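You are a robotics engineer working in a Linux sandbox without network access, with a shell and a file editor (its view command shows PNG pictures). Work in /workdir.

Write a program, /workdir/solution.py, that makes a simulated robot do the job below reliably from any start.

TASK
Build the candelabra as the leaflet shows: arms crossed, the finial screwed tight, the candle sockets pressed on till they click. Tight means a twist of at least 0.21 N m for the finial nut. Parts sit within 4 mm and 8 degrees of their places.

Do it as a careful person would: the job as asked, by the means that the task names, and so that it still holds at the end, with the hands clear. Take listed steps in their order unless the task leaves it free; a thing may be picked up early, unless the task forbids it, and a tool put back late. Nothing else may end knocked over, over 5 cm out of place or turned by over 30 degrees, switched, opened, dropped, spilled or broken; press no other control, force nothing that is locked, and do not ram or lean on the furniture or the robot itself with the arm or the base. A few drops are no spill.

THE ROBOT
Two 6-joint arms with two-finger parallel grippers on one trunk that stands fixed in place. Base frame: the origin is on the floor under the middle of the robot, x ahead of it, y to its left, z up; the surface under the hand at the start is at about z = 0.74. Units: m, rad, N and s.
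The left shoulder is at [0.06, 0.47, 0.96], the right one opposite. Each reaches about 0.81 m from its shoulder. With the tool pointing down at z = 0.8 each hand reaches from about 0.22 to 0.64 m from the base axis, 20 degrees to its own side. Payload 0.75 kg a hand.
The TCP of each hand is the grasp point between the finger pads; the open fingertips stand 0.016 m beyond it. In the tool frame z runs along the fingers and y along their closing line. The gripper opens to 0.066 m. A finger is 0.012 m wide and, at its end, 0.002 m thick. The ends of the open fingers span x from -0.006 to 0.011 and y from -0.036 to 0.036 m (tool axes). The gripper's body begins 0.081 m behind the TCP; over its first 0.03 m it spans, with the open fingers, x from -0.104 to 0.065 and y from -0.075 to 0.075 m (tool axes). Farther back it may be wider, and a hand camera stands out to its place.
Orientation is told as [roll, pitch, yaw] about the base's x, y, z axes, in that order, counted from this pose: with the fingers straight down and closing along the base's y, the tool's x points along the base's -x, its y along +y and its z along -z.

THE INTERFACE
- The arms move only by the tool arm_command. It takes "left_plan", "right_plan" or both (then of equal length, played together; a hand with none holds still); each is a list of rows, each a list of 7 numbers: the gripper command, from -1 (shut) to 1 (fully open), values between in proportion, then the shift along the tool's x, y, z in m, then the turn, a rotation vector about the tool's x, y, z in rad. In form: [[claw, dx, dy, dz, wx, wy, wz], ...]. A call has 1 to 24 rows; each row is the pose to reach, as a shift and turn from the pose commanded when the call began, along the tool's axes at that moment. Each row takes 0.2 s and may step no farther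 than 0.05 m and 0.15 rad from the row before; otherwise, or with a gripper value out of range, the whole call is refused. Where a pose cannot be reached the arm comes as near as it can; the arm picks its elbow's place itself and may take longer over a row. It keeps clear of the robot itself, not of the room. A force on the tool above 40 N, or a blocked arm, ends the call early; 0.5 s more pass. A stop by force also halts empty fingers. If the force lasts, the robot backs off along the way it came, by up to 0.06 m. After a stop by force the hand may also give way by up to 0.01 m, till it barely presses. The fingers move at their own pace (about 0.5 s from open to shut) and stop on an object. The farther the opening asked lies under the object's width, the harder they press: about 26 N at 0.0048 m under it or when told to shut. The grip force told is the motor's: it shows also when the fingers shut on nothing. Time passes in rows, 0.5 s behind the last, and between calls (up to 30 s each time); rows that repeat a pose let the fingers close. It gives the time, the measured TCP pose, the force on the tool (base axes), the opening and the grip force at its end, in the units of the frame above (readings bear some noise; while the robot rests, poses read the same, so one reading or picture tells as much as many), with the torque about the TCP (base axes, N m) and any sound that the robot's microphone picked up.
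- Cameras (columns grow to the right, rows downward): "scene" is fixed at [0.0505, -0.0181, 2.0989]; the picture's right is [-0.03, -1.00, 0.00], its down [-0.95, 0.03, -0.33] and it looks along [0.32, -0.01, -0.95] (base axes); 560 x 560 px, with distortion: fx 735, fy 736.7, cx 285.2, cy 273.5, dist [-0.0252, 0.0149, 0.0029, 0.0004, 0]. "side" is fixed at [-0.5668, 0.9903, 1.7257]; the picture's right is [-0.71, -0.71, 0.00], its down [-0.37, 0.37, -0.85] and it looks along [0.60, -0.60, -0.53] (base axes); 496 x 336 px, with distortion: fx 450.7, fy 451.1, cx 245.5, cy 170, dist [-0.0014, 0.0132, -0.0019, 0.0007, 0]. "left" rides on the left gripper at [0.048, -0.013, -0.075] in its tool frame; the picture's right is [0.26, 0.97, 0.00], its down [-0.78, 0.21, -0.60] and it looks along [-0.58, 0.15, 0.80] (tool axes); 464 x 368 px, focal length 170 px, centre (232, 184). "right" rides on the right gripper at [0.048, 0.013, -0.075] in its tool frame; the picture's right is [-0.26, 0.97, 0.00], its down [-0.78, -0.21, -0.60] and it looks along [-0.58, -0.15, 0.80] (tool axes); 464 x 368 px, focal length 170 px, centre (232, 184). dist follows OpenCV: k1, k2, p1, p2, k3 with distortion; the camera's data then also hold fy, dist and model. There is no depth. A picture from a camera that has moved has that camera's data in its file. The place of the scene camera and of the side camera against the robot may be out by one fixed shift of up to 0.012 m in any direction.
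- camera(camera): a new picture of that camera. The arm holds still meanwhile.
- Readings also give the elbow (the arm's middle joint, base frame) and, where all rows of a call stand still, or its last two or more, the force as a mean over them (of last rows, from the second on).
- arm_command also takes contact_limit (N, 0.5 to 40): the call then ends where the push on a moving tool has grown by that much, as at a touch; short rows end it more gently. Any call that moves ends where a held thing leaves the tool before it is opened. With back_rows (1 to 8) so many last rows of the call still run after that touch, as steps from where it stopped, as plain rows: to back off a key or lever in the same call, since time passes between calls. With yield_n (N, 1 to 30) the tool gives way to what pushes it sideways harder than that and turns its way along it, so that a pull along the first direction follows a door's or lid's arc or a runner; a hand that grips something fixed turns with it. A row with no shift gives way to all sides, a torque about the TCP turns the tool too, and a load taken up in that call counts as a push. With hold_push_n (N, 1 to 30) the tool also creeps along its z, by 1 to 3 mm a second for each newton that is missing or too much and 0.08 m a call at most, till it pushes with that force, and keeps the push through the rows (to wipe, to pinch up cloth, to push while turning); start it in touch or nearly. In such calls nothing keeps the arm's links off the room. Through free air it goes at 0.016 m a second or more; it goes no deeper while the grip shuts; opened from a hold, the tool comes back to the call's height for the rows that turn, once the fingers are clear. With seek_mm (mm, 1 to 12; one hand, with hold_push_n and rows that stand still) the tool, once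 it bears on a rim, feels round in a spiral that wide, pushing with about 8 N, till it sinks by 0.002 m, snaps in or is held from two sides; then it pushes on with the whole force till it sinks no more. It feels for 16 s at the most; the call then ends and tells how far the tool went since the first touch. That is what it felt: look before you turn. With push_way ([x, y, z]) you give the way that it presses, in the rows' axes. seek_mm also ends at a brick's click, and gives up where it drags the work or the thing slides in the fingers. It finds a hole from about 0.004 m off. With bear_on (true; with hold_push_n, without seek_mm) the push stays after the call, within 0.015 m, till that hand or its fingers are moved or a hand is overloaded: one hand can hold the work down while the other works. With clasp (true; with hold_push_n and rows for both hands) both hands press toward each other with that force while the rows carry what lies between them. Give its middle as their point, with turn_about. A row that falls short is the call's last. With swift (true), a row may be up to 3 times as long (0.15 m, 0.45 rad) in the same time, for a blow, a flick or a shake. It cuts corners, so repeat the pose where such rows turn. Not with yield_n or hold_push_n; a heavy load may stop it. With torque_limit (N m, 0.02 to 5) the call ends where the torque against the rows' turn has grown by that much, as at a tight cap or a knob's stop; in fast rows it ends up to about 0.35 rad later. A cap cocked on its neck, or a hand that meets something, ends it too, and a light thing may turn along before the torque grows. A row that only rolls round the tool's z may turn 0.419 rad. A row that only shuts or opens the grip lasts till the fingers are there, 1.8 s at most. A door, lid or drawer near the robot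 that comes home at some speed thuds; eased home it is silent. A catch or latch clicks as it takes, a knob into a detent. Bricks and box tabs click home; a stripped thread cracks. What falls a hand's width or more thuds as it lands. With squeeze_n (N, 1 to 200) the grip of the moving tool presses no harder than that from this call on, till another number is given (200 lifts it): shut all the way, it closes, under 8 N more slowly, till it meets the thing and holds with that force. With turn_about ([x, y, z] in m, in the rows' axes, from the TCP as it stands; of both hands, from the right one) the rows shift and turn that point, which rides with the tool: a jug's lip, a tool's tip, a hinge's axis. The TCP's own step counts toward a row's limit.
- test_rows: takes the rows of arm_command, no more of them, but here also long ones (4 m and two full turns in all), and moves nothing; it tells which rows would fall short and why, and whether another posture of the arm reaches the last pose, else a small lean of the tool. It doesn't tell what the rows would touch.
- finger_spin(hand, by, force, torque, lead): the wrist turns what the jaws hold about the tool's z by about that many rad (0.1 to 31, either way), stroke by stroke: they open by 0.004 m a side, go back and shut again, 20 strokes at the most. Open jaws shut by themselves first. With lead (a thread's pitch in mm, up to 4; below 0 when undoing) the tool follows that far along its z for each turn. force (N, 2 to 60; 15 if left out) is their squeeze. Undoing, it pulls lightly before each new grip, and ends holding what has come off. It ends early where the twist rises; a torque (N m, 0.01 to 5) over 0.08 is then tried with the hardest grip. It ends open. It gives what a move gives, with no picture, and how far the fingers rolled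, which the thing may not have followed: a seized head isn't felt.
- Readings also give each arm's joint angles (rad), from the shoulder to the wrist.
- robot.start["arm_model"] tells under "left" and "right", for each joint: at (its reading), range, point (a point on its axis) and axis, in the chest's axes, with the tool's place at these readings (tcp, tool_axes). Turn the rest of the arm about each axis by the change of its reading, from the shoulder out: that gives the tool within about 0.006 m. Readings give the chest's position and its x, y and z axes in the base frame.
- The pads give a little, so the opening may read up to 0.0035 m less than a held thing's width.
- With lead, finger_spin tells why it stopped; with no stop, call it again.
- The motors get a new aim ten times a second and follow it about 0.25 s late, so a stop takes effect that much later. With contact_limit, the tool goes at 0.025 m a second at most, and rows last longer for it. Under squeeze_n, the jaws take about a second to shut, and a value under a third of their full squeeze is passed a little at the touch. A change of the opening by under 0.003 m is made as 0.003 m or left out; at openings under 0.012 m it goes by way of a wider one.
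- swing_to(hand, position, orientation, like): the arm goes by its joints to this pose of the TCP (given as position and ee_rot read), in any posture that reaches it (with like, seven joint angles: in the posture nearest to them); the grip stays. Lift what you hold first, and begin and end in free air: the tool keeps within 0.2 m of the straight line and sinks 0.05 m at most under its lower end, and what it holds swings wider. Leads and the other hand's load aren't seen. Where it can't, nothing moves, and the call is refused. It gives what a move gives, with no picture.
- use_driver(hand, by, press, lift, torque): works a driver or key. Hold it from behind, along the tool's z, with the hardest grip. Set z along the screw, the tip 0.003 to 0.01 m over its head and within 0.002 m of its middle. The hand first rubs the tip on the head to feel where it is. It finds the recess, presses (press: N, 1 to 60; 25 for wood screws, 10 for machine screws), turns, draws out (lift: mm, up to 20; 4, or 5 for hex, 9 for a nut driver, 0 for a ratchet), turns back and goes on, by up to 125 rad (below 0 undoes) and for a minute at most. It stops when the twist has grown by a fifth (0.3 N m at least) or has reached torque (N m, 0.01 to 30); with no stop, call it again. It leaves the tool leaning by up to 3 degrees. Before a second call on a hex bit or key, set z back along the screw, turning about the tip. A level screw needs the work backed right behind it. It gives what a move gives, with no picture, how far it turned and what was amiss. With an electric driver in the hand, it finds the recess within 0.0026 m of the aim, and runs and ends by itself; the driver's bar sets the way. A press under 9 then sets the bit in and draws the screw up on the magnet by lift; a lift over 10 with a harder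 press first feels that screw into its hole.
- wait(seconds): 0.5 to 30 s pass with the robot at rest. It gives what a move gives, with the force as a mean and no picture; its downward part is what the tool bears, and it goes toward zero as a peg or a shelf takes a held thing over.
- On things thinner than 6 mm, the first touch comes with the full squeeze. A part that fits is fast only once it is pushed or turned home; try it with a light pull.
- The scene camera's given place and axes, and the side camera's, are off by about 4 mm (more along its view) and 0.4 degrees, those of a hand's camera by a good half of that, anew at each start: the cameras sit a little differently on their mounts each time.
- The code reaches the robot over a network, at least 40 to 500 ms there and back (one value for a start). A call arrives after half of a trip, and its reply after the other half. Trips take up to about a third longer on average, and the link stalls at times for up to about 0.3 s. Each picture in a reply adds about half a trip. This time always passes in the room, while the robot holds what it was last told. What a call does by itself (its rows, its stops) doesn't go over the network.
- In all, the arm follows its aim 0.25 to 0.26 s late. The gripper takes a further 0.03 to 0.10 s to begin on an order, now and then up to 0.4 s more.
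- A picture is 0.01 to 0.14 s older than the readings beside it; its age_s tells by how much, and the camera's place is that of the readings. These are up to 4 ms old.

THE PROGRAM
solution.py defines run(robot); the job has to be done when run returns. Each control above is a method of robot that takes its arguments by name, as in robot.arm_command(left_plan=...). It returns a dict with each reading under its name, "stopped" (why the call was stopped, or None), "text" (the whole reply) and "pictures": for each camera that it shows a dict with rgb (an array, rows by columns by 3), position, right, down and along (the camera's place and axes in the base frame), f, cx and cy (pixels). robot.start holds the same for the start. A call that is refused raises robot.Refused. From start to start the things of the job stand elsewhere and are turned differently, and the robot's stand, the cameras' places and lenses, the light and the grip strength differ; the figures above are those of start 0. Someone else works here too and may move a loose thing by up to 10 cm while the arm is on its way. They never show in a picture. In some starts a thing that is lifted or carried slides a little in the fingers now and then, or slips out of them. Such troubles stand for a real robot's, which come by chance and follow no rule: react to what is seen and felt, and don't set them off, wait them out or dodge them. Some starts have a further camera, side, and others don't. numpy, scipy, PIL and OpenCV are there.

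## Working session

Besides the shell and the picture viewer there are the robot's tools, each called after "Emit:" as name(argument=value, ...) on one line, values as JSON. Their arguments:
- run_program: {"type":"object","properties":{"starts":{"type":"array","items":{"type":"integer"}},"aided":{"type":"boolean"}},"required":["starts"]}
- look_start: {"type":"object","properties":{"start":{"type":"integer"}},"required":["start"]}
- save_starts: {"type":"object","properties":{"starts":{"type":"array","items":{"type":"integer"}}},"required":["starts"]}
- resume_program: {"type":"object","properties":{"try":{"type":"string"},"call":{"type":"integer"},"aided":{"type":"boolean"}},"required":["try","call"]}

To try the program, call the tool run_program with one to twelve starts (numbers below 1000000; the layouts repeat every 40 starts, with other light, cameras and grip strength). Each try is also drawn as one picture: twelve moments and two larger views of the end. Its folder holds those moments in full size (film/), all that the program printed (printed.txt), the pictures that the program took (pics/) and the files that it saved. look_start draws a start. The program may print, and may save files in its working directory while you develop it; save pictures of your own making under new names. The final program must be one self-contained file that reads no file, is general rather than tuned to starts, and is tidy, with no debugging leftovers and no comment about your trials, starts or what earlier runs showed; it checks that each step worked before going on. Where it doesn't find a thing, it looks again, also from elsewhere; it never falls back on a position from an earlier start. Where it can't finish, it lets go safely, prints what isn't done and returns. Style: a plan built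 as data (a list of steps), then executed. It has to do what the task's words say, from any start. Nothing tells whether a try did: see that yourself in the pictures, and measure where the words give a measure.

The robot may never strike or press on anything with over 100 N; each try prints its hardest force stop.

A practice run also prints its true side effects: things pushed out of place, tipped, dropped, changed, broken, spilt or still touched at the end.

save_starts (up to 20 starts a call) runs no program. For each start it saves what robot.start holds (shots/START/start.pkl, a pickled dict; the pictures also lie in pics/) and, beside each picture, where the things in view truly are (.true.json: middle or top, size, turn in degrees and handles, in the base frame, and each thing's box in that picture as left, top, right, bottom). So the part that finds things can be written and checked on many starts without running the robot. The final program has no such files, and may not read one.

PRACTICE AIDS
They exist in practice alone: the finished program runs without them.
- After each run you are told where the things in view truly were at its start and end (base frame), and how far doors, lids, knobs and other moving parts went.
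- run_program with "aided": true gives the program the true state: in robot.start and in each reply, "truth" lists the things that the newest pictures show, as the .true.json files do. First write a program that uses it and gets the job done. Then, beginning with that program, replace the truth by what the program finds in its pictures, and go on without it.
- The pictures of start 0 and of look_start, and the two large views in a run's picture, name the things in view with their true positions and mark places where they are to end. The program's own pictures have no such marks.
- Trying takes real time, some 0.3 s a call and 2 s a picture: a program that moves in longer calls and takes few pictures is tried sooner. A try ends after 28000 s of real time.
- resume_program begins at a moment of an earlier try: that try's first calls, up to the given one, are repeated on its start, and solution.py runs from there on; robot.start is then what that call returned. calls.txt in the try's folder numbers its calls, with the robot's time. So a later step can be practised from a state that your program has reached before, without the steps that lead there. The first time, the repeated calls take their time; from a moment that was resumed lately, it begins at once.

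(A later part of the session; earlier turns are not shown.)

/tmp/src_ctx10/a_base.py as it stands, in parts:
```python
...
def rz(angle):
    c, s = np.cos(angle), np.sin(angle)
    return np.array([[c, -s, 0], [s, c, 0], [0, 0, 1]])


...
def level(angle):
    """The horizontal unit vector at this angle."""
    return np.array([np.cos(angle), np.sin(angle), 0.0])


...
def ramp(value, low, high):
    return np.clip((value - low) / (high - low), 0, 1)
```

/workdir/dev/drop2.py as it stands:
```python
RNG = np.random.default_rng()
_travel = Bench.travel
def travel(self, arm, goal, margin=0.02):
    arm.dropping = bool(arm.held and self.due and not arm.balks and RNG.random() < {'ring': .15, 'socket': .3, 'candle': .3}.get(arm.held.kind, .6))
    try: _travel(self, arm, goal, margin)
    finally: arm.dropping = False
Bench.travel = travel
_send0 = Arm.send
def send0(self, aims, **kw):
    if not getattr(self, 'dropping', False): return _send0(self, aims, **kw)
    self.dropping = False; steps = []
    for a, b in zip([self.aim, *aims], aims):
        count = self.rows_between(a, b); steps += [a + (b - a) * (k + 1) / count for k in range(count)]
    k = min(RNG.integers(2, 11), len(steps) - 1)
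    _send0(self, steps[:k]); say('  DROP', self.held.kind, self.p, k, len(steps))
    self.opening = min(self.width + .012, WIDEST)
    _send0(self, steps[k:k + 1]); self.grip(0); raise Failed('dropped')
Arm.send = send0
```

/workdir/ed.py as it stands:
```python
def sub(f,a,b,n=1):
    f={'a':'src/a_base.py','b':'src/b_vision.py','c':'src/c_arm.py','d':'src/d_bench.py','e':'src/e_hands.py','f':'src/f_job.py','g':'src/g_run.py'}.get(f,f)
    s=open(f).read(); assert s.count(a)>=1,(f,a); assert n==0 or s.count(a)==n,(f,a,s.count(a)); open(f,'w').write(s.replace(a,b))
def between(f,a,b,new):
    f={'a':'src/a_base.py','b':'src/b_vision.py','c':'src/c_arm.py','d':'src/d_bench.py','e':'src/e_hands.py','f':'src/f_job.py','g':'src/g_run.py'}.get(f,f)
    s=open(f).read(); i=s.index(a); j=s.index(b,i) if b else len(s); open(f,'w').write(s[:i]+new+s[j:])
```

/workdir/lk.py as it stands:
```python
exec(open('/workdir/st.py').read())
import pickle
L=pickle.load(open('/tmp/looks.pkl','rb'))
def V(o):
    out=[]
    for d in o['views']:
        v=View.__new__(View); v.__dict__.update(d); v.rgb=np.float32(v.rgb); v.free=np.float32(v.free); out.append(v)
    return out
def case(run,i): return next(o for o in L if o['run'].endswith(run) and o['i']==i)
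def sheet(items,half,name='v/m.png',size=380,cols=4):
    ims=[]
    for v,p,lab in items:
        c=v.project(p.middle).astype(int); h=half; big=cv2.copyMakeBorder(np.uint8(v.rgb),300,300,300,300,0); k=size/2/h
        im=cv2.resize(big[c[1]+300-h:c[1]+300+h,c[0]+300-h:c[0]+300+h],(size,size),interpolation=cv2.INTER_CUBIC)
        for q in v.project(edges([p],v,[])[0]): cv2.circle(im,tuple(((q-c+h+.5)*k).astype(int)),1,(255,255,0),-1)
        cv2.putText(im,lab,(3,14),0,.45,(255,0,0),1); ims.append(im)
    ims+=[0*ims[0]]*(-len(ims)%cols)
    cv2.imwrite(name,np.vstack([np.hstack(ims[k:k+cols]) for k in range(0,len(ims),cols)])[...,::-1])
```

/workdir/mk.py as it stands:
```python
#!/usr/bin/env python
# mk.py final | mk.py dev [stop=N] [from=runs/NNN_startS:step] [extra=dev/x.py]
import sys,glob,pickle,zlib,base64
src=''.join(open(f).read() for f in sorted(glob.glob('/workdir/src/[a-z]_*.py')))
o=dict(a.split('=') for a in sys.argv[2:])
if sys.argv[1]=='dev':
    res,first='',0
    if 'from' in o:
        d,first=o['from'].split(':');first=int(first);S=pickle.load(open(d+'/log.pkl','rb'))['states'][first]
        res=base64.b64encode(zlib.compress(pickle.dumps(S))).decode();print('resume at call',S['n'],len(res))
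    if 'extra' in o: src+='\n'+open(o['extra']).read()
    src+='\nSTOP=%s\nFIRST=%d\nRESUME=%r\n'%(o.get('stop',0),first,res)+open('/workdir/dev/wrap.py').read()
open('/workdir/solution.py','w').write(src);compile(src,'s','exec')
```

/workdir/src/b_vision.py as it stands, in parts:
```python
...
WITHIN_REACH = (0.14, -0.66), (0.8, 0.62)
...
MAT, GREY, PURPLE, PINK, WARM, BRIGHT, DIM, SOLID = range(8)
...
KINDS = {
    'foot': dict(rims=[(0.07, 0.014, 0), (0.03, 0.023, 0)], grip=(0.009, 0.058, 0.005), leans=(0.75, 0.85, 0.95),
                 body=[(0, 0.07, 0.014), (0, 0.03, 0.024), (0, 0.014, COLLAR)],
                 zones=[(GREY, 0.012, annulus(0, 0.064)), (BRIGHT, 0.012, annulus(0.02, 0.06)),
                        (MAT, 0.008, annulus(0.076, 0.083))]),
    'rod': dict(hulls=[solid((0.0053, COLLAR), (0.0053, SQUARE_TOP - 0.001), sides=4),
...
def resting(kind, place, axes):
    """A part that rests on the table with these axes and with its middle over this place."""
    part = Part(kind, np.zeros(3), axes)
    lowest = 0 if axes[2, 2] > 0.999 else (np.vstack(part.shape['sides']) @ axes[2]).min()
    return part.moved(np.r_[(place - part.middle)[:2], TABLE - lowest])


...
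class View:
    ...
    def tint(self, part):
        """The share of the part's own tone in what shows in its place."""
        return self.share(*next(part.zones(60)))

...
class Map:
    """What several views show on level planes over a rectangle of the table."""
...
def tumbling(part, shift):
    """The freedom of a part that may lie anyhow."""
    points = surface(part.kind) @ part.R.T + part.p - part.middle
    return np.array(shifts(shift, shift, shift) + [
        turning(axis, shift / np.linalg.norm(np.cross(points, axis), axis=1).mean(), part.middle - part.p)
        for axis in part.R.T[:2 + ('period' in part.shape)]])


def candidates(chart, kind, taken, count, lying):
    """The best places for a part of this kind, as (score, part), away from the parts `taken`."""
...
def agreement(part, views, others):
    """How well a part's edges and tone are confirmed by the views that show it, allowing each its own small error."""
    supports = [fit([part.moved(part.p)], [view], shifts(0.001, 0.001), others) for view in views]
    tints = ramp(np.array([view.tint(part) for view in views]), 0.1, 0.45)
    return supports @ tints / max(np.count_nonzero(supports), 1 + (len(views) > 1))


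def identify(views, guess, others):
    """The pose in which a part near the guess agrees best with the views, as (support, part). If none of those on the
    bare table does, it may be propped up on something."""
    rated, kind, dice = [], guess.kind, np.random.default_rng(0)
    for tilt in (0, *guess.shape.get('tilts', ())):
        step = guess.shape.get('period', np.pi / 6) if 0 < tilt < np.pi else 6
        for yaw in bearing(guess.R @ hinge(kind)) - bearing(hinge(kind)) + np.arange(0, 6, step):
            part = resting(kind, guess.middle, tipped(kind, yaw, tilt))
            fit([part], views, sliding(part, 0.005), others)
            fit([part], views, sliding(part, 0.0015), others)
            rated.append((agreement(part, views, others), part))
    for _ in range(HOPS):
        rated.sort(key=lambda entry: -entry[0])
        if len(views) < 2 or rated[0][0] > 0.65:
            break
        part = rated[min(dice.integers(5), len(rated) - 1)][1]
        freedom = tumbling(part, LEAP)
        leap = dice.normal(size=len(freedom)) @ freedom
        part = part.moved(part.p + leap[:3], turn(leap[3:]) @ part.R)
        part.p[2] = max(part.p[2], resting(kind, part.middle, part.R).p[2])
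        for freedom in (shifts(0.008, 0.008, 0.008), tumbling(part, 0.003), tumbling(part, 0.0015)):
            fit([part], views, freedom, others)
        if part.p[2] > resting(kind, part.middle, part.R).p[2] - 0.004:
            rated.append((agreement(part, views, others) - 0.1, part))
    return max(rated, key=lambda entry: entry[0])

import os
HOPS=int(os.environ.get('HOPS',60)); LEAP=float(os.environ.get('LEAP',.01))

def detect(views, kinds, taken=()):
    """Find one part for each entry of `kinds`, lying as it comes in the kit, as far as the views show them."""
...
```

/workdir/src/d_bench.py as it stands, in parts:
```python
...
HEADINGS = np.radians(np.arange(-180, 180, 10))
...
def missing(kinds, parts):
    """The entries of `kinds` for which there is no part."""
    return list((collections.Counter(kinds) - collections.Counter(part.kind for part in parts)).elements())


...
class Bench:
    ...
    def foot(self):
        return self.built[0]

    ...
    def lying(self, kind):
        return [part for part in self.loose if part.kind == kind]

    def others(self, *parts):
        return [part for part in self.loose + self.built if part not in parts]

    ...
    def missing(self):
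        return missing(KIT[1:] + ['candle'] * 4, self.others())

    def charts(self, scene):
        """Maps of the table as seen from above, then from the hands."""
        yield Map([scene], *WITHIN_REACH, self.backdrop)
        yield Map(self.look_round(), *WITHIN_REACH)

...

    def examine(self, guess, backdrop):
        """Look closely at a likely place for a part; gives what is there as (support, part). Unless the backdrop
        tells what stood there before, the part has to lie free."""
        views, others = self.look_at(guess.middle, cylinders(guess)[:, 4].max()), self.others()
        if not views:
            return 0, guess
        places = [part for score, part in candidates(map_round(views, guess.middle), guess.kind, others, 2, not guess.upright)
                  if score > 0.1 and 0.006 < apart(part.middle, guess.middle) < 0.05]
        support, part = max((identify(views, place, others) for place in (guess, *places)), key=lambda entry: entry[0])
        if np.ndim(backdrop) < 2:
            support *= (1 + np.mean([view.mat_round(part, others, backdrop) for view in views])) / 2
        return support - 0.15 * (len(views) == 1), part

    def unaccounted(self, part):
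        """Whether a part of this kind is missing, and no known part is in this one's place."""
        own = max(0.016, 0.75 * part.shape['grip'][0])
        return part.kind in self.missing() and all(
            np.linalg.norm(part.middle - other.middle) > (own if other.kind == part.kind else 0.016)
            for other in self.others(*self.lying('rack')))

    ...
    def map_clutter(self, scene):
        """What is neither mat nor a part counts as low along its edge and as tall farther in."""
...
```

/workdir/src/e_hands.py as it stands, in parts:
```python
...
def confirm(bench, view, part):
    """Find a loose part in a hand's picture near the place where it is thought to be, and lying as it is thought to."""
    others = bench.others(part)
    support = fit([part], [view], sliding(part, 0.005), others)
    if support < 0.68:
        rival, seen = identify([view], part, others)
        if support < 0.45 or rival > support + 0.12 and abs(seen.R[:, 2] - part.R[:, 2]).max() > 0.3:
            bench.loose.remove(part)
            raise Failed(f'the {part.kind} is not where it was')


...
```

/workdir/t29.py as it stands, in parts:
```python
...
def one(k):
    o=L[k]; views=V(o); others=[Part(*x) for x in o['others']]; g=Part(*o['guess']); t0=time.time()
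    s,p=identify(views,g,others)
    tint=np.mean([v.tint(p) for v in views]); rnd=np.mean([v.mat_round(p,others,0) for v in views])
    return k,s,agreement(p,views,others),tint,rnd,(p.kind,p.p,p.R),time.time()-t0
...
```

View /workdir/v/m.png

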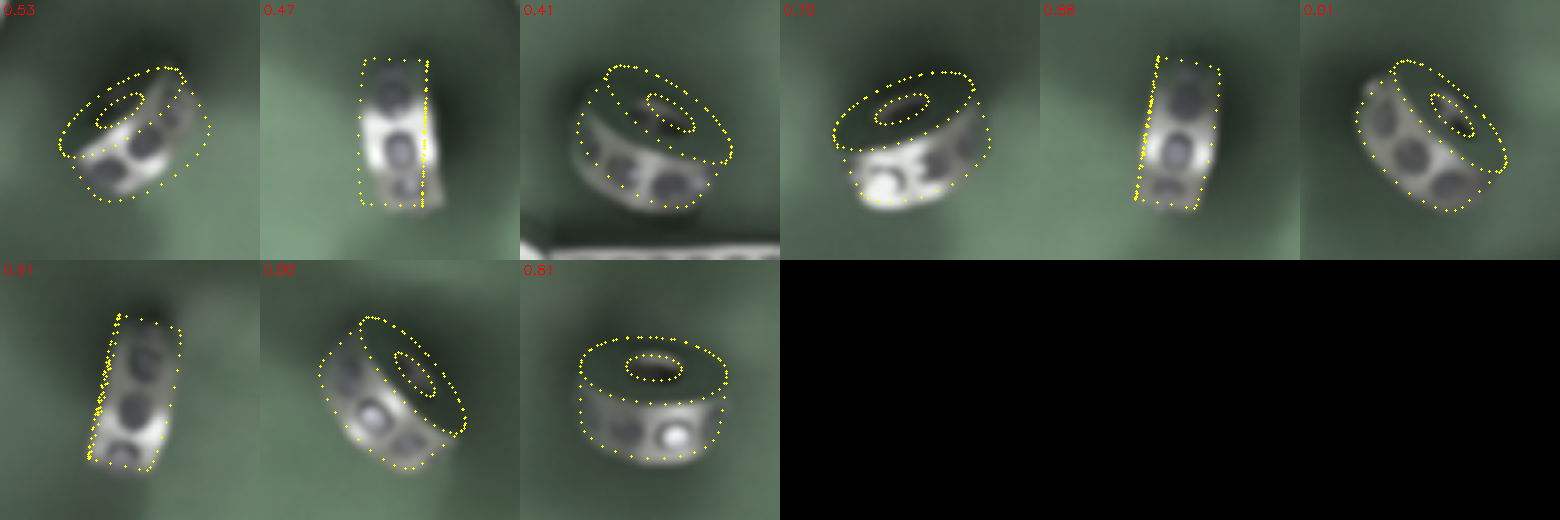

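```bash
cd /workdir; cat > /tmp/e.py <<'E'
from ed import *
between('b','    tints = ramp(','def identify','''    tint = sum(view.tint(part) for view in views) / max(len(views), 1)
    return sum(supports) / max(np.count_nonzero(supports), 1 + (len(views) > 1)) * ramp(tint, 0.1, 0.45)


''')
sub('b','''
import os
HOPS=int(os.environ.get('HOPS',60)); LEAP=float(os.environ.get('LEAP',.01))
''','')
sub('b','range(HOPS)','range(80)')
sub('b','tumbling(part, LEAP)','tumbling(part, 0.01)')
between('d','    def charts','    def examine','''    def guesses(self, scene):
        """Likely places for the missing parts, as (part, backdrop): as seen from above, from the hands, then on the foot."""
        for look, backdrop in ((lambda: [scene], self.backdrop), (self.look_round, 0)):
            chart = Map(look(), *WITHIN_REACH, backdrop)
            known = self.others(*self.lying('rack')) if np.ndim(backdrop) else self.others()
            rated = [entry for kind in set(self.missing()) for lying in {False, 'fallen' in KINDS[kind]}
                     for entry in candidates(chart, kind, known, 3, lying)]
            yield from ((part, backdrop) for score, part in sorted(rated, key=lambda entry: -entry[0])[:8] if score > 0.1)
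        for heading, kind in itertools.product(HEADINGS[::6], set(self.missing())):
            yield resting(kind, self.foot.p + 0.055 * level(heading), rz(heading + np.pi / 2)), 0

    def search(self, scene):
        """Find the parts that are not accounted for, however they lie: a hand goes and looks at each likely place.
        A doubtful find counts only if there is no better one."""
        finds, guesses = [], self.guesses(scene)

        def accept(least):
            for support, part in sorted(finds, key=lambda entry: -entry[0]):
                if support > least and self.unaccounted(part):
                    self.loose.append(part)
                    self.map_clutter(scene)

        while self.missing() and (guess := next(guesses, None)):
            if self.unaccounted(guess[0]):
                finds.append(self.examine(*guess))
                accept(0.6)
        accept(0.4)

''')
sub('d','''        if np.ndim(backdrop) < 2:''','''        if not np.ndim(backdrop):''')
sub('e','''        if support < 0.45 or rival''','''        if support < (0.45 if part.R[2, 2] > 0.99 else 0.33) or rival''')
E
python3 /tmp/e.py; grep -n "upright" src/*.py | cut -c1-170; time OMP_NUM_THREADS=1 OPENBLAS_NUM_THREADS=1 python3 t29.py hard
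```

```text
src/b_vision.py:37:# Each kind of part, upright with its origin under its middle:
src/b_vision.py:43:#   body   upright cylinders (offset along x, radius, height) that enclose it,
src/b_vision.py:54:#   rights the tilt from which it falls upright when let go, if no hand can turn it all the way.
src/b_vision.py:135:    def upright(self):
src/b_vision.py:163:        lines = list(self.shape.get('lines', ())) if self.upright else \
src/b_vision.py:166:        for cloud in self.shape.get('hulls' if self.upright else 'sides', close):
src/b_vision.py:343:            if part.upright:
src/c_arm.py:263:        if np.linalg.norm(part.p - view.c) < 0.45 and part.upright:
src/c_arm.py:277:        if part.kind != 'rack' and part.upright and in_sight(part, view):
src/d_bench.py:38:    if not part.upright:
src/d_bench.py:48:            p[0] -= 0.001 * np.sign(R[0, 2]) * (not part.upright)
src/d_bench.py:286:        places = [part for score, part in candidates(map_round(views, guess.middle), guess.kind, others, 2, not guess.upright)
src/e_hands.py:91:    if goal.upright:
src/e_hands.py:102:    axes = standing(part.kind) if part.upright else [rz(angle) @ part.R for angle in HEADINGS[::3]]
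src/e_hands.py:119:        if best.cost < (8 if tried > 16 else 1 if part.upright else 3):
src/e_hands.py:137:    if move.cost > 8 and not part.upright:
src/e_hands.py:202:        direct = sorted((bench.plan(part, goals, rise, bench.columns(part)) if part.upright else Move(np.inf, part)
src/e_hands.py:203:                         for part in bench.lying(kind)), key=lambda move: (move.cost, not move.part.upright))
src/f_job.py:31:    """How far the foot at this place is beyond each hand's reach; the finial's hand has to stand upright over it."""
  none 058_start1 512 candle s 0.52 a 0.52 tint 0.85 rnd 0.34 tilt 0
  none 058_start1 579 candle s 0.41 a 0.41 tint 1.00 rnd 0.00 tilt 90
  none 058_start17 44 purple bead s 0.84 a 0.94 tint 0.97 rnd 1.00 tilt 117
  none 058_start17 71 purple bead s 0.74 a 0.84 tint 0.96 rnd 0.46 tilt 37
WRONG 058_start20 93 spacer s 0.36 a 0.46 tint 1.00 rnd 0.35 [ 2. 47. 10.] tilt 84/0 8.5s
  none 058_start5 502 candle s 0.49 a 0.49 tint 1.00 rnd 0.00 tilt 90
WRONG 061_start17 424 ring s 0.60 a 0.60 tint 0.94 rnd 1.00 [-2.  1. -8.] tilt 180/159 8.5s
  none 061_start17 425 ring s 0.55 a 0.65 tint 1.00 rnd 0.54 tilt 48
WRONG 063_start43 247 pink bead s 0.67 a 0.77 tint 0.66 rnd 0.99 [1. 0. 2.] tilt 41/12 2.1s
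WRONG 063_start43 250 pink bead s 0.72 a 0.82 tint 0.99 rnd 1.00 [ 0. -0.  1.] tilt 48/12 2.4s
WRONG 063_start44 305 arm s 0.38 a 0.38 tint 0.57 rnd 0.97 [30. 44. -5.] tilt 90/78 27.9s
WRONG 063_start44 313 arm s 0.37 a 0.37 tint 0.62 rnd 0.92 [18. 26. -5.] tilt 90/78 29.4s
  none 063_start44 388 arm s 0.44 a 0.54 tint 0.93 rnd 0.56 tilt 69
  none 063_start48 291 ring s 0.47 a 0.57 tint 1.00 rnd 0.40 tilt 145
  none 063_start48 329 ring s 0.45 a 0.55 tint 0.98 rnd 0.32 tilt 115
  none 063_start51 152 spacer s 0.42 a 0.42 tint 0.74 rnd 0.52 tilt 90
  none 063_start51 157 spacer s 0.80 a 0.90 tint 1.00 rnd 1.00 tilt 2
  none 063_start51 164 spacer s 0.46 a 0.56 tint 0.76 rnd 0.02 tilt 143
WRONG 063_start52 295 ring s 0.58 a 0.68 tint 0.92 rnd 0.94 [ 7. -2.  2.] tilt 103/77 9.9s
wrong 7 of 53 time 8.31660738980995
real	3m41.694s
user	6m54.433s
sys	0m21.967s
```

```bash
cd /workdir; cat > /tmp/e.py <<'E'
from ed import *
between('b','    for _ in range(80):','        freedom = tumbling(part, 0.01)','''    for _ in range(80) if len(views) > 1 and max(support for support, _ in rated) < 0.65 else ():
        rated.sort(key=lambda entry: -entry[0])
        part = rated[min(dice.integers(5), len(rated) - 1)][1]
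''')
E
python3 /tmp/e.py; ./mk.py dev extra=dev/drop2.py
```

```text
(no output)
```

Emit:
run_program(starts=[122,123,124,129,131,132,106,107], aided=true)

```text
start 122: the program ran to its end; ended at 6092 s after 2263 calls; force stops 6, the hardest at 53 N; side effects: cb dish is still touched; picture: runs/064_start122/film.png
truly, at the start (base frame, m): candelabra foot middle [0.467, 0.036, 0.824], turned 14.0 degrees; faceted bead middle [0.255, 0.111, 0.754], turned -116.0 degrees; gem spacer middle [0.263, 0.404, 0.746], turned 35.0 degrees; faceted bead middle [0.282, 0.321, 0.754], turned -112.0 degrees; candelabra arm middle [0.443, 0.189, 0.763], turned -175.0 degrees; faceted bead middle [0.556, 0.431, 0.754], turned 73.0 degrees; candelabra arm middle [0.456, 0.291, 0.763], turned -24.0 degrees; drip ring middle [0.294, -0.373, 0.747], turned 151.0 degrees; taper candle middle [0.493, -0.103, 0.8], turned -106.0 degrees; drip ring middle [0.359, -0.199, 0.747], turned 53.0 degrees; taper candle middle [0.479, -0.153, 0.8], turned -106.0 degrees; drip ring middle [0.64, -0.22, 0.747], turned 6.0 degrees; taper candle middle [0.464, -0.203, 0.8], turned -106.0 degrees; drip ring middle [0.594, -0.359, 0.747], turned -87.0 degrees; taper candle middle [0.45, -0.253, 0.8], turned -106.0 degrees; finial nut middle [0.367, 0.462, 0.755], turned -134.0 degrees
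truly, at the end (base frame, m): candelabra foot middle [0.339, 0.001, 0.824], turned 88.0 degrees; faceted bead middle [0.339, 0.001, 0.871], turned 0.0 degrees; gem spacer middle [0.339, 0.002, 0.808], turned -55.0 degrees; faceted bead middle [0.34, 0.001, 0.829], turned -2.0 degrees; candelabra arm middle [0.339, 0.001, 0.908], turned 92.0 degrees; faceted bead middle [0.339, 0.001, 0.788], turned 80.0 degrees; candelabra arm middle [0.339, 0.001, 0.866], turned 4.0 degrees; drip ring middle [0.434, 0.008, 0.882], turned 124.0 degrees; taper candle middle [0.493, -0.103, 0.8], turned -106.0 degrees; drip ring middle [0.334, 0.096, 0.924], turned -117.0 degrees; taper candle middle [0.479, -0.153, 0.8], turned -106.0 degrees; drip ring middle [0.343, -0.095, 0.927], turned 101.0 degrees; taper candle middle [0.464, -0.203, 0.8], turned -106.0 degrees; drip ring middle [0.244, -0.005, 0.882], turned -35.0 degrees; taper candle middle [0.45, -0.253, 0.8], turned -106.0 degrees; finial nut middle [0.339, 0.001, 0.921], turned -175.0 degrees
[506 1101s] Could not start the finial on its thread: dropped.
[726 1546s] The finial is tightened to 0.38 N m.
[916 1917s] Could not put on socket 3: dropped.
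[1099 2557s]   ! arm_command ['stops so far: 2, the hardest at 53 N', 'stopped in row 6 (left hand): the force on the tool passed its limit at 45 N (t
[1099 2557s] Could not put on socket 3: stopped in row 6 (left hand): the force on the tool passed its limit at 45 N (the readings are from after the 
[1292 3246s]   ! arm_command ['stops so far: 3, the hardest at 53 N', 'stopped in row 10 (right hand): the force on the tool passed its limit at 40 N 
[1292 3246s] Could not put on socket 3: stopped in row 10 (right hand): the force on the tool passed its limit at 40 N (the readings are from after th
[1488 3935s]   ! arm_command ['stops so far: 4, the hardest at 53 N', 'stopped in row 10 (right hand): the force on the tool passed its limit at 40 N 
[1488 3935s] Could not put on socket 3: stopped in row 10 (right hand): the force on the tool passed its limit at 40 N (the readings are from after th
[1665 4561s]   ! arm_command ['stops so far: 5, the hardest at 53 N', 'stopped in row 12 (right hand): the force on the tool passed its limit at 46 N 
[1665 4561s] Could not put on socket 3: stopped in row 12 (right hand): the force on the tool passed its limit at 46 N (the readings are from after th
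[2070 5416s]   ! arm_command ['heard: thud', 'stops so far: 5, the hardest at 53 N']
[2072 5419s] Could not put on socket 3: the right arm cannot go straight there.
[2263 6091s]   ! arm_command ['stops so far: 6, the hardest at 53 N', 'stopped in row 4 (right hand): the force on the tool passed its limit at 50 N (
[1696 4668s] == step 19 put on socket 3 real 2559
end real 3594

start 123: the program ran to its end; ended at 2973 s after 1378 calls; force stops 6, the hardest at 55 N; side effects: cb arm is still touched; picture: runs/064_start123/film.png
truly, at the start (base frame, m): candelabra foot middle [0.515, 0.042, 0.824], turned 144.0 degrees; faceted bead middle [0.465, 0.383, 0.754], turned 98.0 degrees; gem spacer middle [0.556, 0.401, 0.746], turned -137.0 degrees; faceted bead middle [0.532, 0.31, 0.754], turned -93.0 degrees; candelabra arm middle [0.469, 0.211, 0.763], turned 12.0 degrees; faceted bead middle [0.258, 0.226, 0.754], turned -35.0 degrees; candelabra arm middle [0.328, 0.331, 0.763], turned -179.0 degrees; drip ring middle [0.287, -0.178, 0.747], turned -129.0 degrees; taper candle middle [0.493, -0.114, 0.8], turned -112.0 degrees; drip ring middle [0.318, -0.337, 0.747], turned -103.0 degrees; taper candle middle [0.474, -0.162, 0.8], turned -112.0 degrees; drip ring middle [0.597, -0.132, 0.747], turned -48.0 degrees; taper candle middle [0.454, -0.211, 0.8], turned -112.0 degrees; drip ring middle [0.286, 0.076, 0.747], turned 155.0 degrees; taper candle middle [0.435, -0.259, 0.8], turned -112.0 degrees; finial nut middle [0.368, 0.127, 0.755], turned -34.0 degrees
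truly, at the end (base frame, m): candelabra foot middle [0.308, 0.012, 0.824], turned 142.0 degrees; faceted bead middle [0.307, 0.012, 0.788], turned -78.0 degrees; gem spacer middle [0.309, 0.012, 0.808], turned 154.0 degrees; faceted bead middle [0.308, 0.012, 0.829], turned 4.0 degrees; candelabra arm middle [0.308, 0.011, 0.866], turned 143.0 degrees; faceted bead middle [0.307, 0.012, 0.871], turned 98.0 degrees; candelabra arm middle [0.307, 0.011, 0.908], turned 51.0 degrees; drip ring middle [0.215, 0.025, 0.053], turned 168.0 degrees; taper candle middle [0.493, -0.114, 0.8], turned -112.0 degrees; drip ring middle [0.318, -0.337, 0.747], turned -103.0 degrees; taper candle middle [0.474, -0.162, 0.8], turned -112.0 degrees; drip ring middle [0.597, -0.132, 0.747], turned -48.0 degrees; taper candle middle [0.454, -0.211, 0.8], turned -112.0 degrees; drip ring middle [0.366, 0.085, 0.925], turned -68.0 degrees; taper candle middle [0.435, -0.259, 0.8], turned -112.0 degrees; finial nut middle [0.308, 0.012, 0.921], turned -159.0 degrees
[695 1258s] Could not put on drip ring 2: dropped.
[735 1375s]   ! arm_command ['heard: thud']
[737 1380s]   ! arm_command ['heard: thud, thud']
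[880 1786s]   ! arm_command ['stops so far: 1, the hardest at 46 N', 'stopped in row 11 (left hand): the force on the tool passed its limit at 46 N (t
[880 1786s] Could not put on drip ring 2: stopped in row 11 (left hand): the force on the tool passed its limit at 46 N (the readings are from after t
[979 2022s]   ! arm_command ['stops so far: 2, the hardest at 46 N', 'stopped in row 11 (right hand): the force on the tool passed its limit at 44 N (
[979 2022s] Could not put on drip ring 2: stopped in row 11 (right hand): the force on the tool passed its limit at 44 N (the readings are from after 
[1079 2259s]   ! arm_command ['stops so far: 3, the hardest at 55 N', 'stopped in row 11 (right hand): the force on the tool passed its limit at 55 N 
[1079 2259s] Could not put on drip ring 2: stopped in row 11 (right hand): the force on the tool passed its limit at 55 N (the readings are from after
[1179 2496s]   ! arm_command ['stops so far: 4, the hardest at 55 N', 'stopped in row 11 (right hand): the force on the tool passed its limit at 50 N 
[1179 2496s] Could not put on drip ring 2: stopped in row 11 (right hand): the force on the tool passed its limit at 50 N (the readings are from after
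[1278 2736s]   ! arm_command ['stops so far: 5, the hardest at 55 N', 'stopped in row 11 (right hand): the force on the tool passed its limit at 46 N 
[1278 2736s] Could not put on drip ring 2: stopped in row 11 (right hand): the force on the tool passed its limit at 46 N (the readings are from after
[1378 2973s]   ! arm_command ['stops so far: 6, the hardest at 55 N', 'stopped in row 11 (right hand): the force on the tool passed its limit at 52 N 
[677 1224s] == step 12 put on drip ring 2 real 715
end real 1772

start 124: the program ran to its end; ended at 475 s after 260 calls; force stops 0; side effects: none; picture: runs/064_start124/film.png
truly, at the start (base frame, m): candelabra foot middle [0.283, -0.046, 0.824], turned 148.0 degrees; faceted bead middle [0.479, 0.354, 0.754], turned -112.0 degrees; gem spacer middle [0.414, 0.12, 0.746], turned 135.0 degrees; faceted bead middle [0.298, 0.282, 0.754], turned 45.0 degrees; candelabra arm middle [0.294, 0.212, 0.763], turned 173.0 degrees; faceted bead middle [0.403, 0.362, 0.754], turned 107.0 degrees; candelabra arm middle [0.466, 0.279, 0.763], turned -176.0 degrees; drip ring middle [0.352, -0.22, 0.747], turned 56.0 degrees; taper candle middle [0.448, -0.089, 0.8], turned -94.0 degrees; drip ring middle [0.243, 0.102, 0.747], turned -95.0 degrees; taper candle middle [0.445, -0.14, 0.8], turned -94.0 degrees; drip ring middle [0.536, -0.111, 0.747], turned 87.0 degrees; taper candle middle [0.441, -0.192, 0.8], turned -94.0 degrees; drip ring middle [0.241, -0.406, 0.747], turned -111.0 degrees; taper candle middle [0.437, -0.244, 0.8], turned -94.0 degrees; finial nut middle [0.565, 0.427, 0.755], turned 50.0 degrees
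truly, at the end (base frame, m): candelabra foot middle [0.294, 0.009, 0.824], turned 158.0 degrees; faceted bead middle [0.479, 0.354, 0.754], turned -112.0 degrees; gem spacer middle [0.41, -0.138, 0.755], turned -94.0 degrees; faceted bead middle [0.298, 0.282, 0.754], turned 45.0 degrees; candelabra arm middle [0.294, 0.212, 0.763], turned 173.0 degrees; faceted bead middle [0.293, 0.009, 0.788], turned 87.0 degrees; candelabra arm middle [0.466, 0.279, 0.763], turned -176.0 degrees; drip ring middle [0.352, -0.22, 0.747], turned 56.0 degrees; taper candle middle [0.411, -0.329, 0.794], turned -36.0 degrees; drip ring middle [0.461, 0.437, 0.747], turned -25.0 degrees; taper candle middle [0.365, -0.284, 0.794], turned -44.0 degrees; drip ring middle [0.536, -0.111, 0.747], turned 87.0 degrees; taper candle middle [0.259, -0.181, 0.794], turned -36.0 degrees; drip ring middle [0.241, -0.406, 0.747], turned -111.0 degrees; taper candle middle [0.438, -0.246, 0.8], turned -94.0 degrees; finial nut middle [0.565, 0.427, 0.755], turned 50.0 degrees
[144 214s] Could not thread the spacer: dropped.
[223 380s] Could not thread the spacer: there is no way to move the spacer.
[230 394s] Could not thread the spacer: there is no way to move the spacer.
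[238 417s] Could not thread the spacer: there is no way to move the spacer.
[245 435s] Could not thread the spacer: there is no way to move the spacer.
[253 458s] Could not thread the spacer: there is no way to move the spacer.
[253 458s] == step 4 thread the spacer real 320
end real 331

start 129: the program ran to its end; ended at 3988 s after 1760 calls; force stops 1, the hardest at 60 N; side effects: none; picture: runs/064_start129/film.png
truly, at the start (base frame, m): candelabra foot middle [0.498, 0.084, 0.824], turned 90.0 degrees; faceted bead middle [0.36, 0.442, 0.754], turned -91.0 degrees; gem spacer middle [0.349, 0.156, 0.746], turned -29.0 degrees; faceted bead middle [0.412, 0.308, 0.754], turned -90.0 degrees; candelabra arm middle [0.377, 0.22, 0.763], turned -3.0 degrees; faceted bead middle [0.57, 0.444, 0.754], turned 24.0 degrees; candelabra arm middle [0.558, 0.36, 0.763], turned -15.0 degrees; drip ring middle [0.323, -0.117, 0.747], turned 49.0 degrees; taper candle middle [0.561, -0.034, 0.8], turned -102.0 degrees; drip ring middle [0.504, -0.36, 0.747], turned 135.0 degrees; taper candle middle [0.55, -0.085, 0.8], turned -102.0 degrees; drip ring middle [0.634, 0.062, 0.747], turned -170.0 degrees; taper candle middle [0.54, -0.136, 0.8], turned -102.0 degrees; drip ring middle [0.643, -0.072, 0.747], turned -6.0 degrees; taper candle middle [0.529, -0.187, 0.8], turned -102.0 degrees; finial nut middle [0.531, 0.227, 0.755], turned -70.0 degrees
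truly, at the end (base frame, m): candelabra foot middle [0.314, 0.024, 0.824], turned -105.0 degrees; faceted bead middle [0.314, 0.024, 0.871], turned -70.0 degrees; gem spacer middle [0.314, 0.024, 0.808], turned 149.0 degrees; faceted bead middle [0.314, 0.024, 0.829], turned -157.0 degrees; candelabra arm middle [0.314, 0.024, 0.866], turned -102.0 degrees; faceted bead middle [0.314, 0.024, 0.788], turned -78.0 degrees; candelabra arm middle [0.314, 0.025, 0.908], turned -15.0 degrees; drip ring middle [0.223, 0.049, 0.924], turned -151.0 degrees; taper candle middle [0.382, -0.189, 0.794], turned 128.0 degrees; drip ring middle [0.406, 0.001, 0.924], turned 6.0 degrees; taper candle middle [0.488, -0.265, 0.794], turned 28.0 degrees; drip ring middle [0.334, 0.118, 0.882], turned 50.0 degrees; taper candle middle [0.444, -0.177, 0.794], turned -2.0 degrees; drip ring middle [0.294, -0.069, 0.884], turned 104.0 degrees; taper candle middle [0.529, -0.188, 0.8], turned -102.0 degrees; finial nut middle [0.314, 0.024, 0.921], turned 148.0 degrees
[636 1427s] Could not thread the second arm across the first: the left arm fell short of its goal.
[820 1718s] The finial is tightened to 0.38 N m.
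[895 1839s] Could not put on drip ring 3: dropped.
[1038 2071s]   ! arm_command ['heard: thud']
[1039 2072s] Could not put on socket 1: dropped.
[1138 2306s]   ! arm_command ['heard: thud']
[1139 2307s] Could not put on socket 2: dropped.
[1359 2757s] Could not put on socket 4: dropped.
[1526 3248s]   ! arm_command ['stops so far: 1, the hardest at 60 N', 'stopped in row 10 (right hand): the force on the tool passed its limit at 60 N 
[1526 3248s] Could not put on socket 4: stopped in row 10 (right hand): the force on the tool passed its limit at 60 N (the readings are from after th
[1749 3935s] Could not put on socket 4: there is no way to move the socket.
[1757 3964s] Could not put on socket 4: there is no way to move the socket.
[1758 3964s] Could not put on socket 4: there is no way to move the socket.
[1759 3964s] Could not put on socket 4: there is no way to move the socket.
[1759 3964s] == step 21 put on socket 4 real 2333
end real 2347

start 131: the program ran to its end; ended at 1570 s after 810 calls; force stops 0; side effects: none; picture: runs/064_start131/film.png
truly, at the start (base frame, m): candelabra foot middle [0.531, 0.072, 0.824], turned -96.0 degrees; faceted bead middle [0.419, 0.404, 0.754], turned 34.0 degrees; gem spacer middle [0.555, 0.478, 0.746], turned -51.0 degrees; faceted bead middle [0.412, 0.261, 0.754], turned 44.0 degrees; candelabra arm middle [0.506, 0.202, 0.763], turned 179.0 degrees; faceted bead middle [0.521, 0.41, 0.754], turned 113.0 degrees; candelabra arm middle [0.604, 0.303, 0.763], turned 157.0 degrees; drip ring middle [0.44, -0.328, 0.747], turned -98.0 degrees; taper candle middle [0.658, -0.093, 0.8], turned -97.0 degrees; drip ring middle [0.371, -0.024, 0.747], turned -143.0 degrees; taper candle middle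 [0.651, -0.144, 0.8], turned -97.0 degrees; drip ring middle [0.388, 0.064, 0.747], turned -7.0 degrees; taper candle middle [0.645, -0.196, 0.8], turned -97.0 degrees; drip ring middle [0.657, 0.111, 0.747], turned 169.0 degrees; taper candle middle [0.639, -0.248, 0.8], turned -97.0 degrees; finial nut middle [0.349, 0.445, 0.755], turned 44.0 degrees
truly, at the end (base frame, m): candelabra foot middle [0.364, 0.023, 0.824], turned -75.0 degrees; faceted bead middle [0.364, 0.022, 0.788], turned 93.0 degrees; gem spacer middle [0.365, 0.023, 0.808], turned 26.0 degrees; faceted bead middle [0.364, 0.023, 0.829], turned 98.0 degrees; candelabra arm middle [0.364, 0.023, 0.908], turned 105.0 degrees; faceted bead middle [0.364, 0.023, 0.871], turned -151.0 degrees; candelabra arm middle [0.364, 0.023, 0.866], turned -164.0 degrees; drip ring middle [0.34, 0.115, 0.924], turned -179.0 degrees; taper candle middle [0.658, -0.093, 0.8], turned -97.0 degrees; drip ring middle [0.388, -0.069, 0.924], turned -163.0 degrees; taper candle middle [0.651, -0.144, 0.8], turned -97.0 degrees; drip ring middle [0.456, 0.049, 0.882], turned 13.0 degrees; taper candle middle [0.645, -0.196, 0.8], turned -97.0 degrees; drip ring middle [0.74, 0.124, 0.747], turned -144.0 degrees; taper candle middle [0.639, -0.248, 0.8], turned -97.0 degrees; finial nut middle [0.364, 0.023, 0.921], turned 39.0 degrees
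[123 244s] Could not thread the first purple bead: dropped.
[181 368s]   ! arm_command ['heard: thud']
[182 369s] Could not thread the spacer: dropped.
[246 498s] Could not thread the pink bead: dropped.
[304 612s]   ! arm_command ['heard: thud']
[305 613s] Could not thread the first arm: dropped.
[433 874s] Could not thread the second purple bead: dropped.
[720 1407s] The finial is tightened to 0.41 N m.
[797 1539s] Could not put on drip ring 4: there is no way to move the ring.
[805 1555s] Could not put on drip ring 4: there is no way to move the ring.
[806 1555s] Could not put on drip ring 4: there is no way to move the ring.
[807 1555s] Could not put on drip ring 4: there is no way to move the ring.
[808 1555s] Could not put on drip ring 4: there is no way to move the ring.
[809 1555s] Could not put on drip ring 4: there is no way to move the ring.
[809 1555s] == step 14 put on drip ring 4 real 845
end real 853

start 132: the program ran to its end; ended at 4105 s after 1691 calls; force stops 2, the hardest at 41 N; side effects: none; picture: runs/064_start132/film.png
truly, at the start (base frame, m): candelabra foot middle [0.447, 0.074, 0.824], turned -20.0 degrees; faceted bead middle [0.244, 0.359, 0.754], turned 167.0 degrees; gem spacer middle [0.281, 0.116, 0.746], turned -158.0 degrees; faceted bead middle [0.561, 0.341, 0.754], turned -176.0 degrees; candelabra arm middle [0.579, 0.089, 0.763], turned -94.0 degrees; faceted bead middle [0.291, 0.416, 0.754], turned 177.0 degrees; candelabra arm middle [0.34, 0.226, 0.763], turned 7.0 degrees; drip ring middle [0.358, -0.421, 0.747], turned 117.0 degrees; taper candle middle [0.528, -0.172, 0.8], turned -95.0 degrees; drip ring middle [0.302, 0.014, 0.747], turned -93.0 degrees; taper candle middle [0.523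, -0.224, 0.8], turned -95.0 degrees; drip ring middle [0.595, -0.418, 0.747], turned -102.0 degrees; taper candle middle [0.519, -0.275, 0.8], turned -95.0 degrees; drip ring middle [0.381, -0.247, 0.747], turned 172.0 degrees; taper candle middle [0.514, -0.327, 0.8], turned -95.0 degrees; finial nut middle [0.345, 0.333, 0.755], turned -43.0 degrees
truly, at the end (base frame, m): candelabra foot middle [0.323, 0.013, 0.824], turned -23.0 degrees; faceted bead middle [0.322, 0.013, 0.871], turned 102.0 degrees; gem spacer middle [0.322, 0.013, 0.808], turned -122.0 degrees; faceted bead middle [0.323, 0.014, 0.829], turned -43.0 degrees; candelabra arm middle [0.323, 0.013, 0.908], turned -23.0 degrees; faceted bead middle [0.323, 0.013, 0.788], turned -102.0 degrees; candelabra arm middle [0.323, 0.013, 0.866], turned 69.0 degrees; drip ring middle [0.41, -0.024, 0.924], turned 80.0 degrees; taper candle middle [0.528, -0.172, 0.8], turned -95.0 degrees; drip ring middle [0.358, 0.101, 0.882], turned 78.0 degrees; taper candle middle [0.523, -0.224, 0.8], turned -95.0 degrees; drip ring middle [0.235, 0.05, 0.924], turned 8.0 degrees; taper candle middle [0.519, -0.275, 0.8], turned -95.0 degrees; drip ring middle [0.288, -0.075, 0.882], turned 165.0 degrees; taper candle middle [0.514, -0.327, 0.8], turned -95.0 degrees; finial nut middle [0.323, 0.013, 0.921], turned 62.0 degrees
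[729 1355s] Could not put on drip ring 2: dropped.
[862 1599s]   ! arm_command ['heard: thud, thud']
[863 1600s] Could not put on socket 1: dropped.
[1083 2286s]   ! arm_command ['stops so far: 1, the hardest at 41 N', 'stopped in row 24 (right hand): the force on the tool passed its limit at 41 N 
[1083 2286s] Could not put on socket 1: stopped in row 24 (right hand): the force on the tool passed its limit at 41 N (the readings are from after th
[1306 2990s]   ! arm_command ['stops so far: 2, the hardest at 41 N', 'stopped in row 24 (right hand): the force on the tool passed its limit at 40 N 
[1306 2990s] Could not put on socket 1: stopped in row 24 (right hand): the force on the tool passed its limit at 40 N (the readings are from after th
[1590 3783s] Could not put on socket 2: the pin is not to be seen.
[1678 3919s] Could not put on socket 4: there is no way to move the socket.
[1686 3961s] Could not put on socket 4: there is no way to move the socket.
[1687 3961s] Could not put on socket 4: there is no way to move the socket.
[1688 3961s] Could not put on socket 4: there is no way to move the socket.
[1689 3961s] Could not put on socket 4: there is no way to move the socket.
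[1690 3961s] Could not put on socket 4: there is no way to move the socket.
[1690 3961s] == step 21 put on socket 4 real 2451
end real 2489

start 106: the program ran to its end; ended at 2277 s after 1146 calls; force stops 2, the hardest at 43 N; side effects: none; picture: runs/064_start106/film.png
truly, at the start (base frame, m): candelabra foot middle [0.535, -0.023, 0.824], turned 131.0 degrees; faceted bead middle [0.612, 0.164, 0.754], turned -57.0 degrees; gem spacer middle [0.338, 0.344, 0.746], turned 176.0 degrees; faceted bead middle [0.466, 0.301, 0.754], turned 74.0 degrees; candelabra arm middle [0.456, 0.133, 0.763], turned -3.0 degrees; faceted bead middle [0.561, 0.364, 0.754], turned -52.0 degrees; candelabra arm middle [0.538, 0.24, 0.763], turned 4.0 degrees; drip ring middle [0.385, 0.028, 0.747], turned 70.0 degrees; taper candle middle [0.591, -0.209, 0.8], turned -89.0 degrees; drip ring middle [0.486, -0.309, 0.747], turned -87.0 degrees; taper candle middle [0.592, -0.261, 0.8], turned -89.0 degrees; drip ring middle [0.388, -0.301, 0.747], turned 144.0 degrees; taper candle middle [0.593, -0.313, 0.8], turned -89.0 degrees; drip ring middle [0.503, -0.196, 0.747], turned 21.0 degrees; taper candle middle [0.594, -0.365, 0.8], turned -89.0 degrees; finial nut middle [0.365, 0.231, 0.755], turned -169.0 degrees
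truly, at the end (base frame, m): candelabra foot middle [0.358, 0.023, 0.824], turned 123.0 degrees; faceted bead middle [0.358, 0.023, 0.788], turned -38.0 degrees; gem spacer middle [0.357, 0.023, 0.808], turned -172.0 degrees; faceted bead middle [0.358, 0.023, 0.829], turned 75.0 degrees; candelabra arm middle [0.358, 0.023, 0.866], turned -58.0 degrees; faceted bead middle [0.358, 0.024, 0.871], turned 152.0 degrees; candelabra arm middle [0.358, 0.023, 0.908], turned 32.0 degrees; drip ring middle [0.438, 0.074, 0.924], turned 149.0 degrees; taper candle middle [0.59, -0.209, 0.8], turned -89.0 degrees; drip ring middle [0.407, -0.058, 0.882], turned -47.0 degrees; taper candle middle [0.591, -0.261, 0.8], turned -89.0 degrees; drip ring middle [0.308, 0.105, 0.882], turned -64.0 degrees; taper candle middle [0.592, -0.313, 0.8], turned -89.0 degrees; drip ring middle [0.277, -0.027, 0.924], turned -179.0 degrees; taper candle middle [0.523, -0.387, 0.794], turned -129.0 degrees; finial nut middle [0.358, 0.023, 0.921], turned -16.0 degrees
[327 552s]   ! arm_command ['stopped in row 13 (left hand): the held thing left the tool; the commanded pose is now the measured one']
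[327 552s] Could not start the finial on its thread: stopped in row 13 (left hand): the held thing left the tool; the commanded pose is now the measur
[553 904s] The finial is tightened to 0.39 N m.
[566 920s]   ! arm_command ['heard: thud']
[567 921s] Could not put on drip ring 1: dropped.
[803 1310s]   ! arm_command ['heard: thud']
[804 1311s] Could not put on socket 3: dropped.
[951 1705s]   ! arm_command ['stops so far: 1, the hardest at 43 N', 'stopped in row 24 (left hand): the force on the tool passed its limit at 43 N (t
[951 1705s] Could not put on socket 3: stopped in row 24 (left hand): the force on the tool passed its limit at 43 N (the readings are from after the 
[1111 2158s]   ! arm_command ['heard: pop', 'stops so far: 2, the hardest at 43 N', 'stopped in row 10 (left hand): the force on the tool passed its l
[1111 2158s] Could not put on socket 3: stopped in row 10 (left hand): the force on the tool passed its limit at 43 N (the readings are from after the
[1137 2245s] Could not put on socket 3: there is no way to move the socket.
[1144 2265s] Could not put on socket 3: there is no way to move the socket.
[1145 2265s] Could not put on socket 3: there is no way to move the socket.
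[1145 2265s] == step 19 put on socket 3 real 1411
end real 1425

start 107: the program ran to its end; ended at 2503 s after 1040 calls; force stops 0; side effects: none; picture: runs/064_start107/film.png
truly, at the start (base frame, m): candelabra foot middle [0.354, 0.039, 0.824], turned -167.0 degrees; faceted bead middle [0.54, 0.009, 0.754], turned 178.0 degrees; gem spacer middle [0.491, 0.292, 0.746], turned -68.0 degrees; faceted bead middle [0.485, 0.113, 0.754], turned -40.0 degrees; candelabra arm middle [0.574, 0.26, 0.763], turned 81.0 degrees; faceted bead middle [0.281, 0.352, 0.754], turned 147.0 degrees; candelabra arm middle [0.391, 0.189, 0.763], turned -4.0 degrees; drip ring middle [0.519, -0.067, 0.747], turned -114.0 degrees; taper candle middle [0.49, -0.154, 0.8], turned -84.0 degrees; drip ring middle [0.273, -0.096, 0.747], turned 144.0 degrees; taper candle middle [0.496, -0.206, 0.8], turned -84.0 degrees; drip ring middle [0.374, -0.166, 0.747], turned -78.0 degrees; taper candle middle [0.502, -0.257, 0.8], turned -84.0 degrees; drip ring middle [0.515, -0.416, 0.747], turned 131.0 degrees; taper candle middle [0.507, -0.309, 0.8], turned -84.0 degrees; finial nut middle [0.378, 0.338, 0.755], turned 108.0 degrees
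truly, at the end (base frame, m): candelabra foot middle [0.33, 0.022, 0.824], turned 175.0 degrees; faceted bead middle [0.838, -0.182, 0.758], turned 18.0 degrees; gem spacer middle [0.33, 0.022, 0.808], turned -146.0 degrees; faceted bead middle [0.33, 0.022, 0.829], turned 4.0 degrees; candelabra arm middle [0.574, 0.26, 0.763], turned 81.0 degrees; faceted bead middle [0.33, 0.022, 0.788], turned -38.0 degrees; candelabra arm middle [0.33, 0.022, 0.866], turned -95.0 degrees; drip ring middle [0.519, -0.067, 0.747], turned -114.0 degrees; taper candle middle [0.49, -0.154, 0.8], turned -84.0 degrees; drip ring middle [0.261, -0.152, 0.747], turned 144.0 degrees; taper candle middle [0.496, -0.206, 0.8], turned -84.0 degrees; drip ring middle [0.374, -0.166, 0.747], turned -78.0 degrees; taper candle middle [0.502, -0.257, 0.8], turned -84.0 degrees; drip ring middle [0.515, -0.416, 0.747], turned 131.0 degrees; taper candle middle [0.507, -0.309, 0.8], turned -84.0 degrees; finial nut middle [0.378, 0.338, 0.755], turned 108.0 degrees
[131 214s]   ! arm_command ['heard: thud']
[132 215s] Could not thread the spacer: dropped.
[194 326s]   ! arm_command ['heard: thud']
[195 327s] Could not thread the pink bead: dropped.
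[254 451s]   ! arm_command ['heard: thud']
[255 452s] Could not thread the first arm: dropped.
[321 580s]   ! arm_command ['heard: thud']
[322 581s] Could not thread the second purple bead: dropped.
[475 980s] Could not thread the second purple bead: no purple bead is to be seen.
[613 1346s] Could not thread the second purple bead: no purple bead is to be seen.
[751 1714s] Could not thread the second purple bead: no purple bead is to be seen.
[889 2078s] Could not thread the second purple bead: no purple bead is to be seen.
[1032 2488s] Could not thread the second purple bead: the fingers did not close on the purple bead.
[1027 2448s] == step 7 thread the second purple bead real 1359
end real 1428
```

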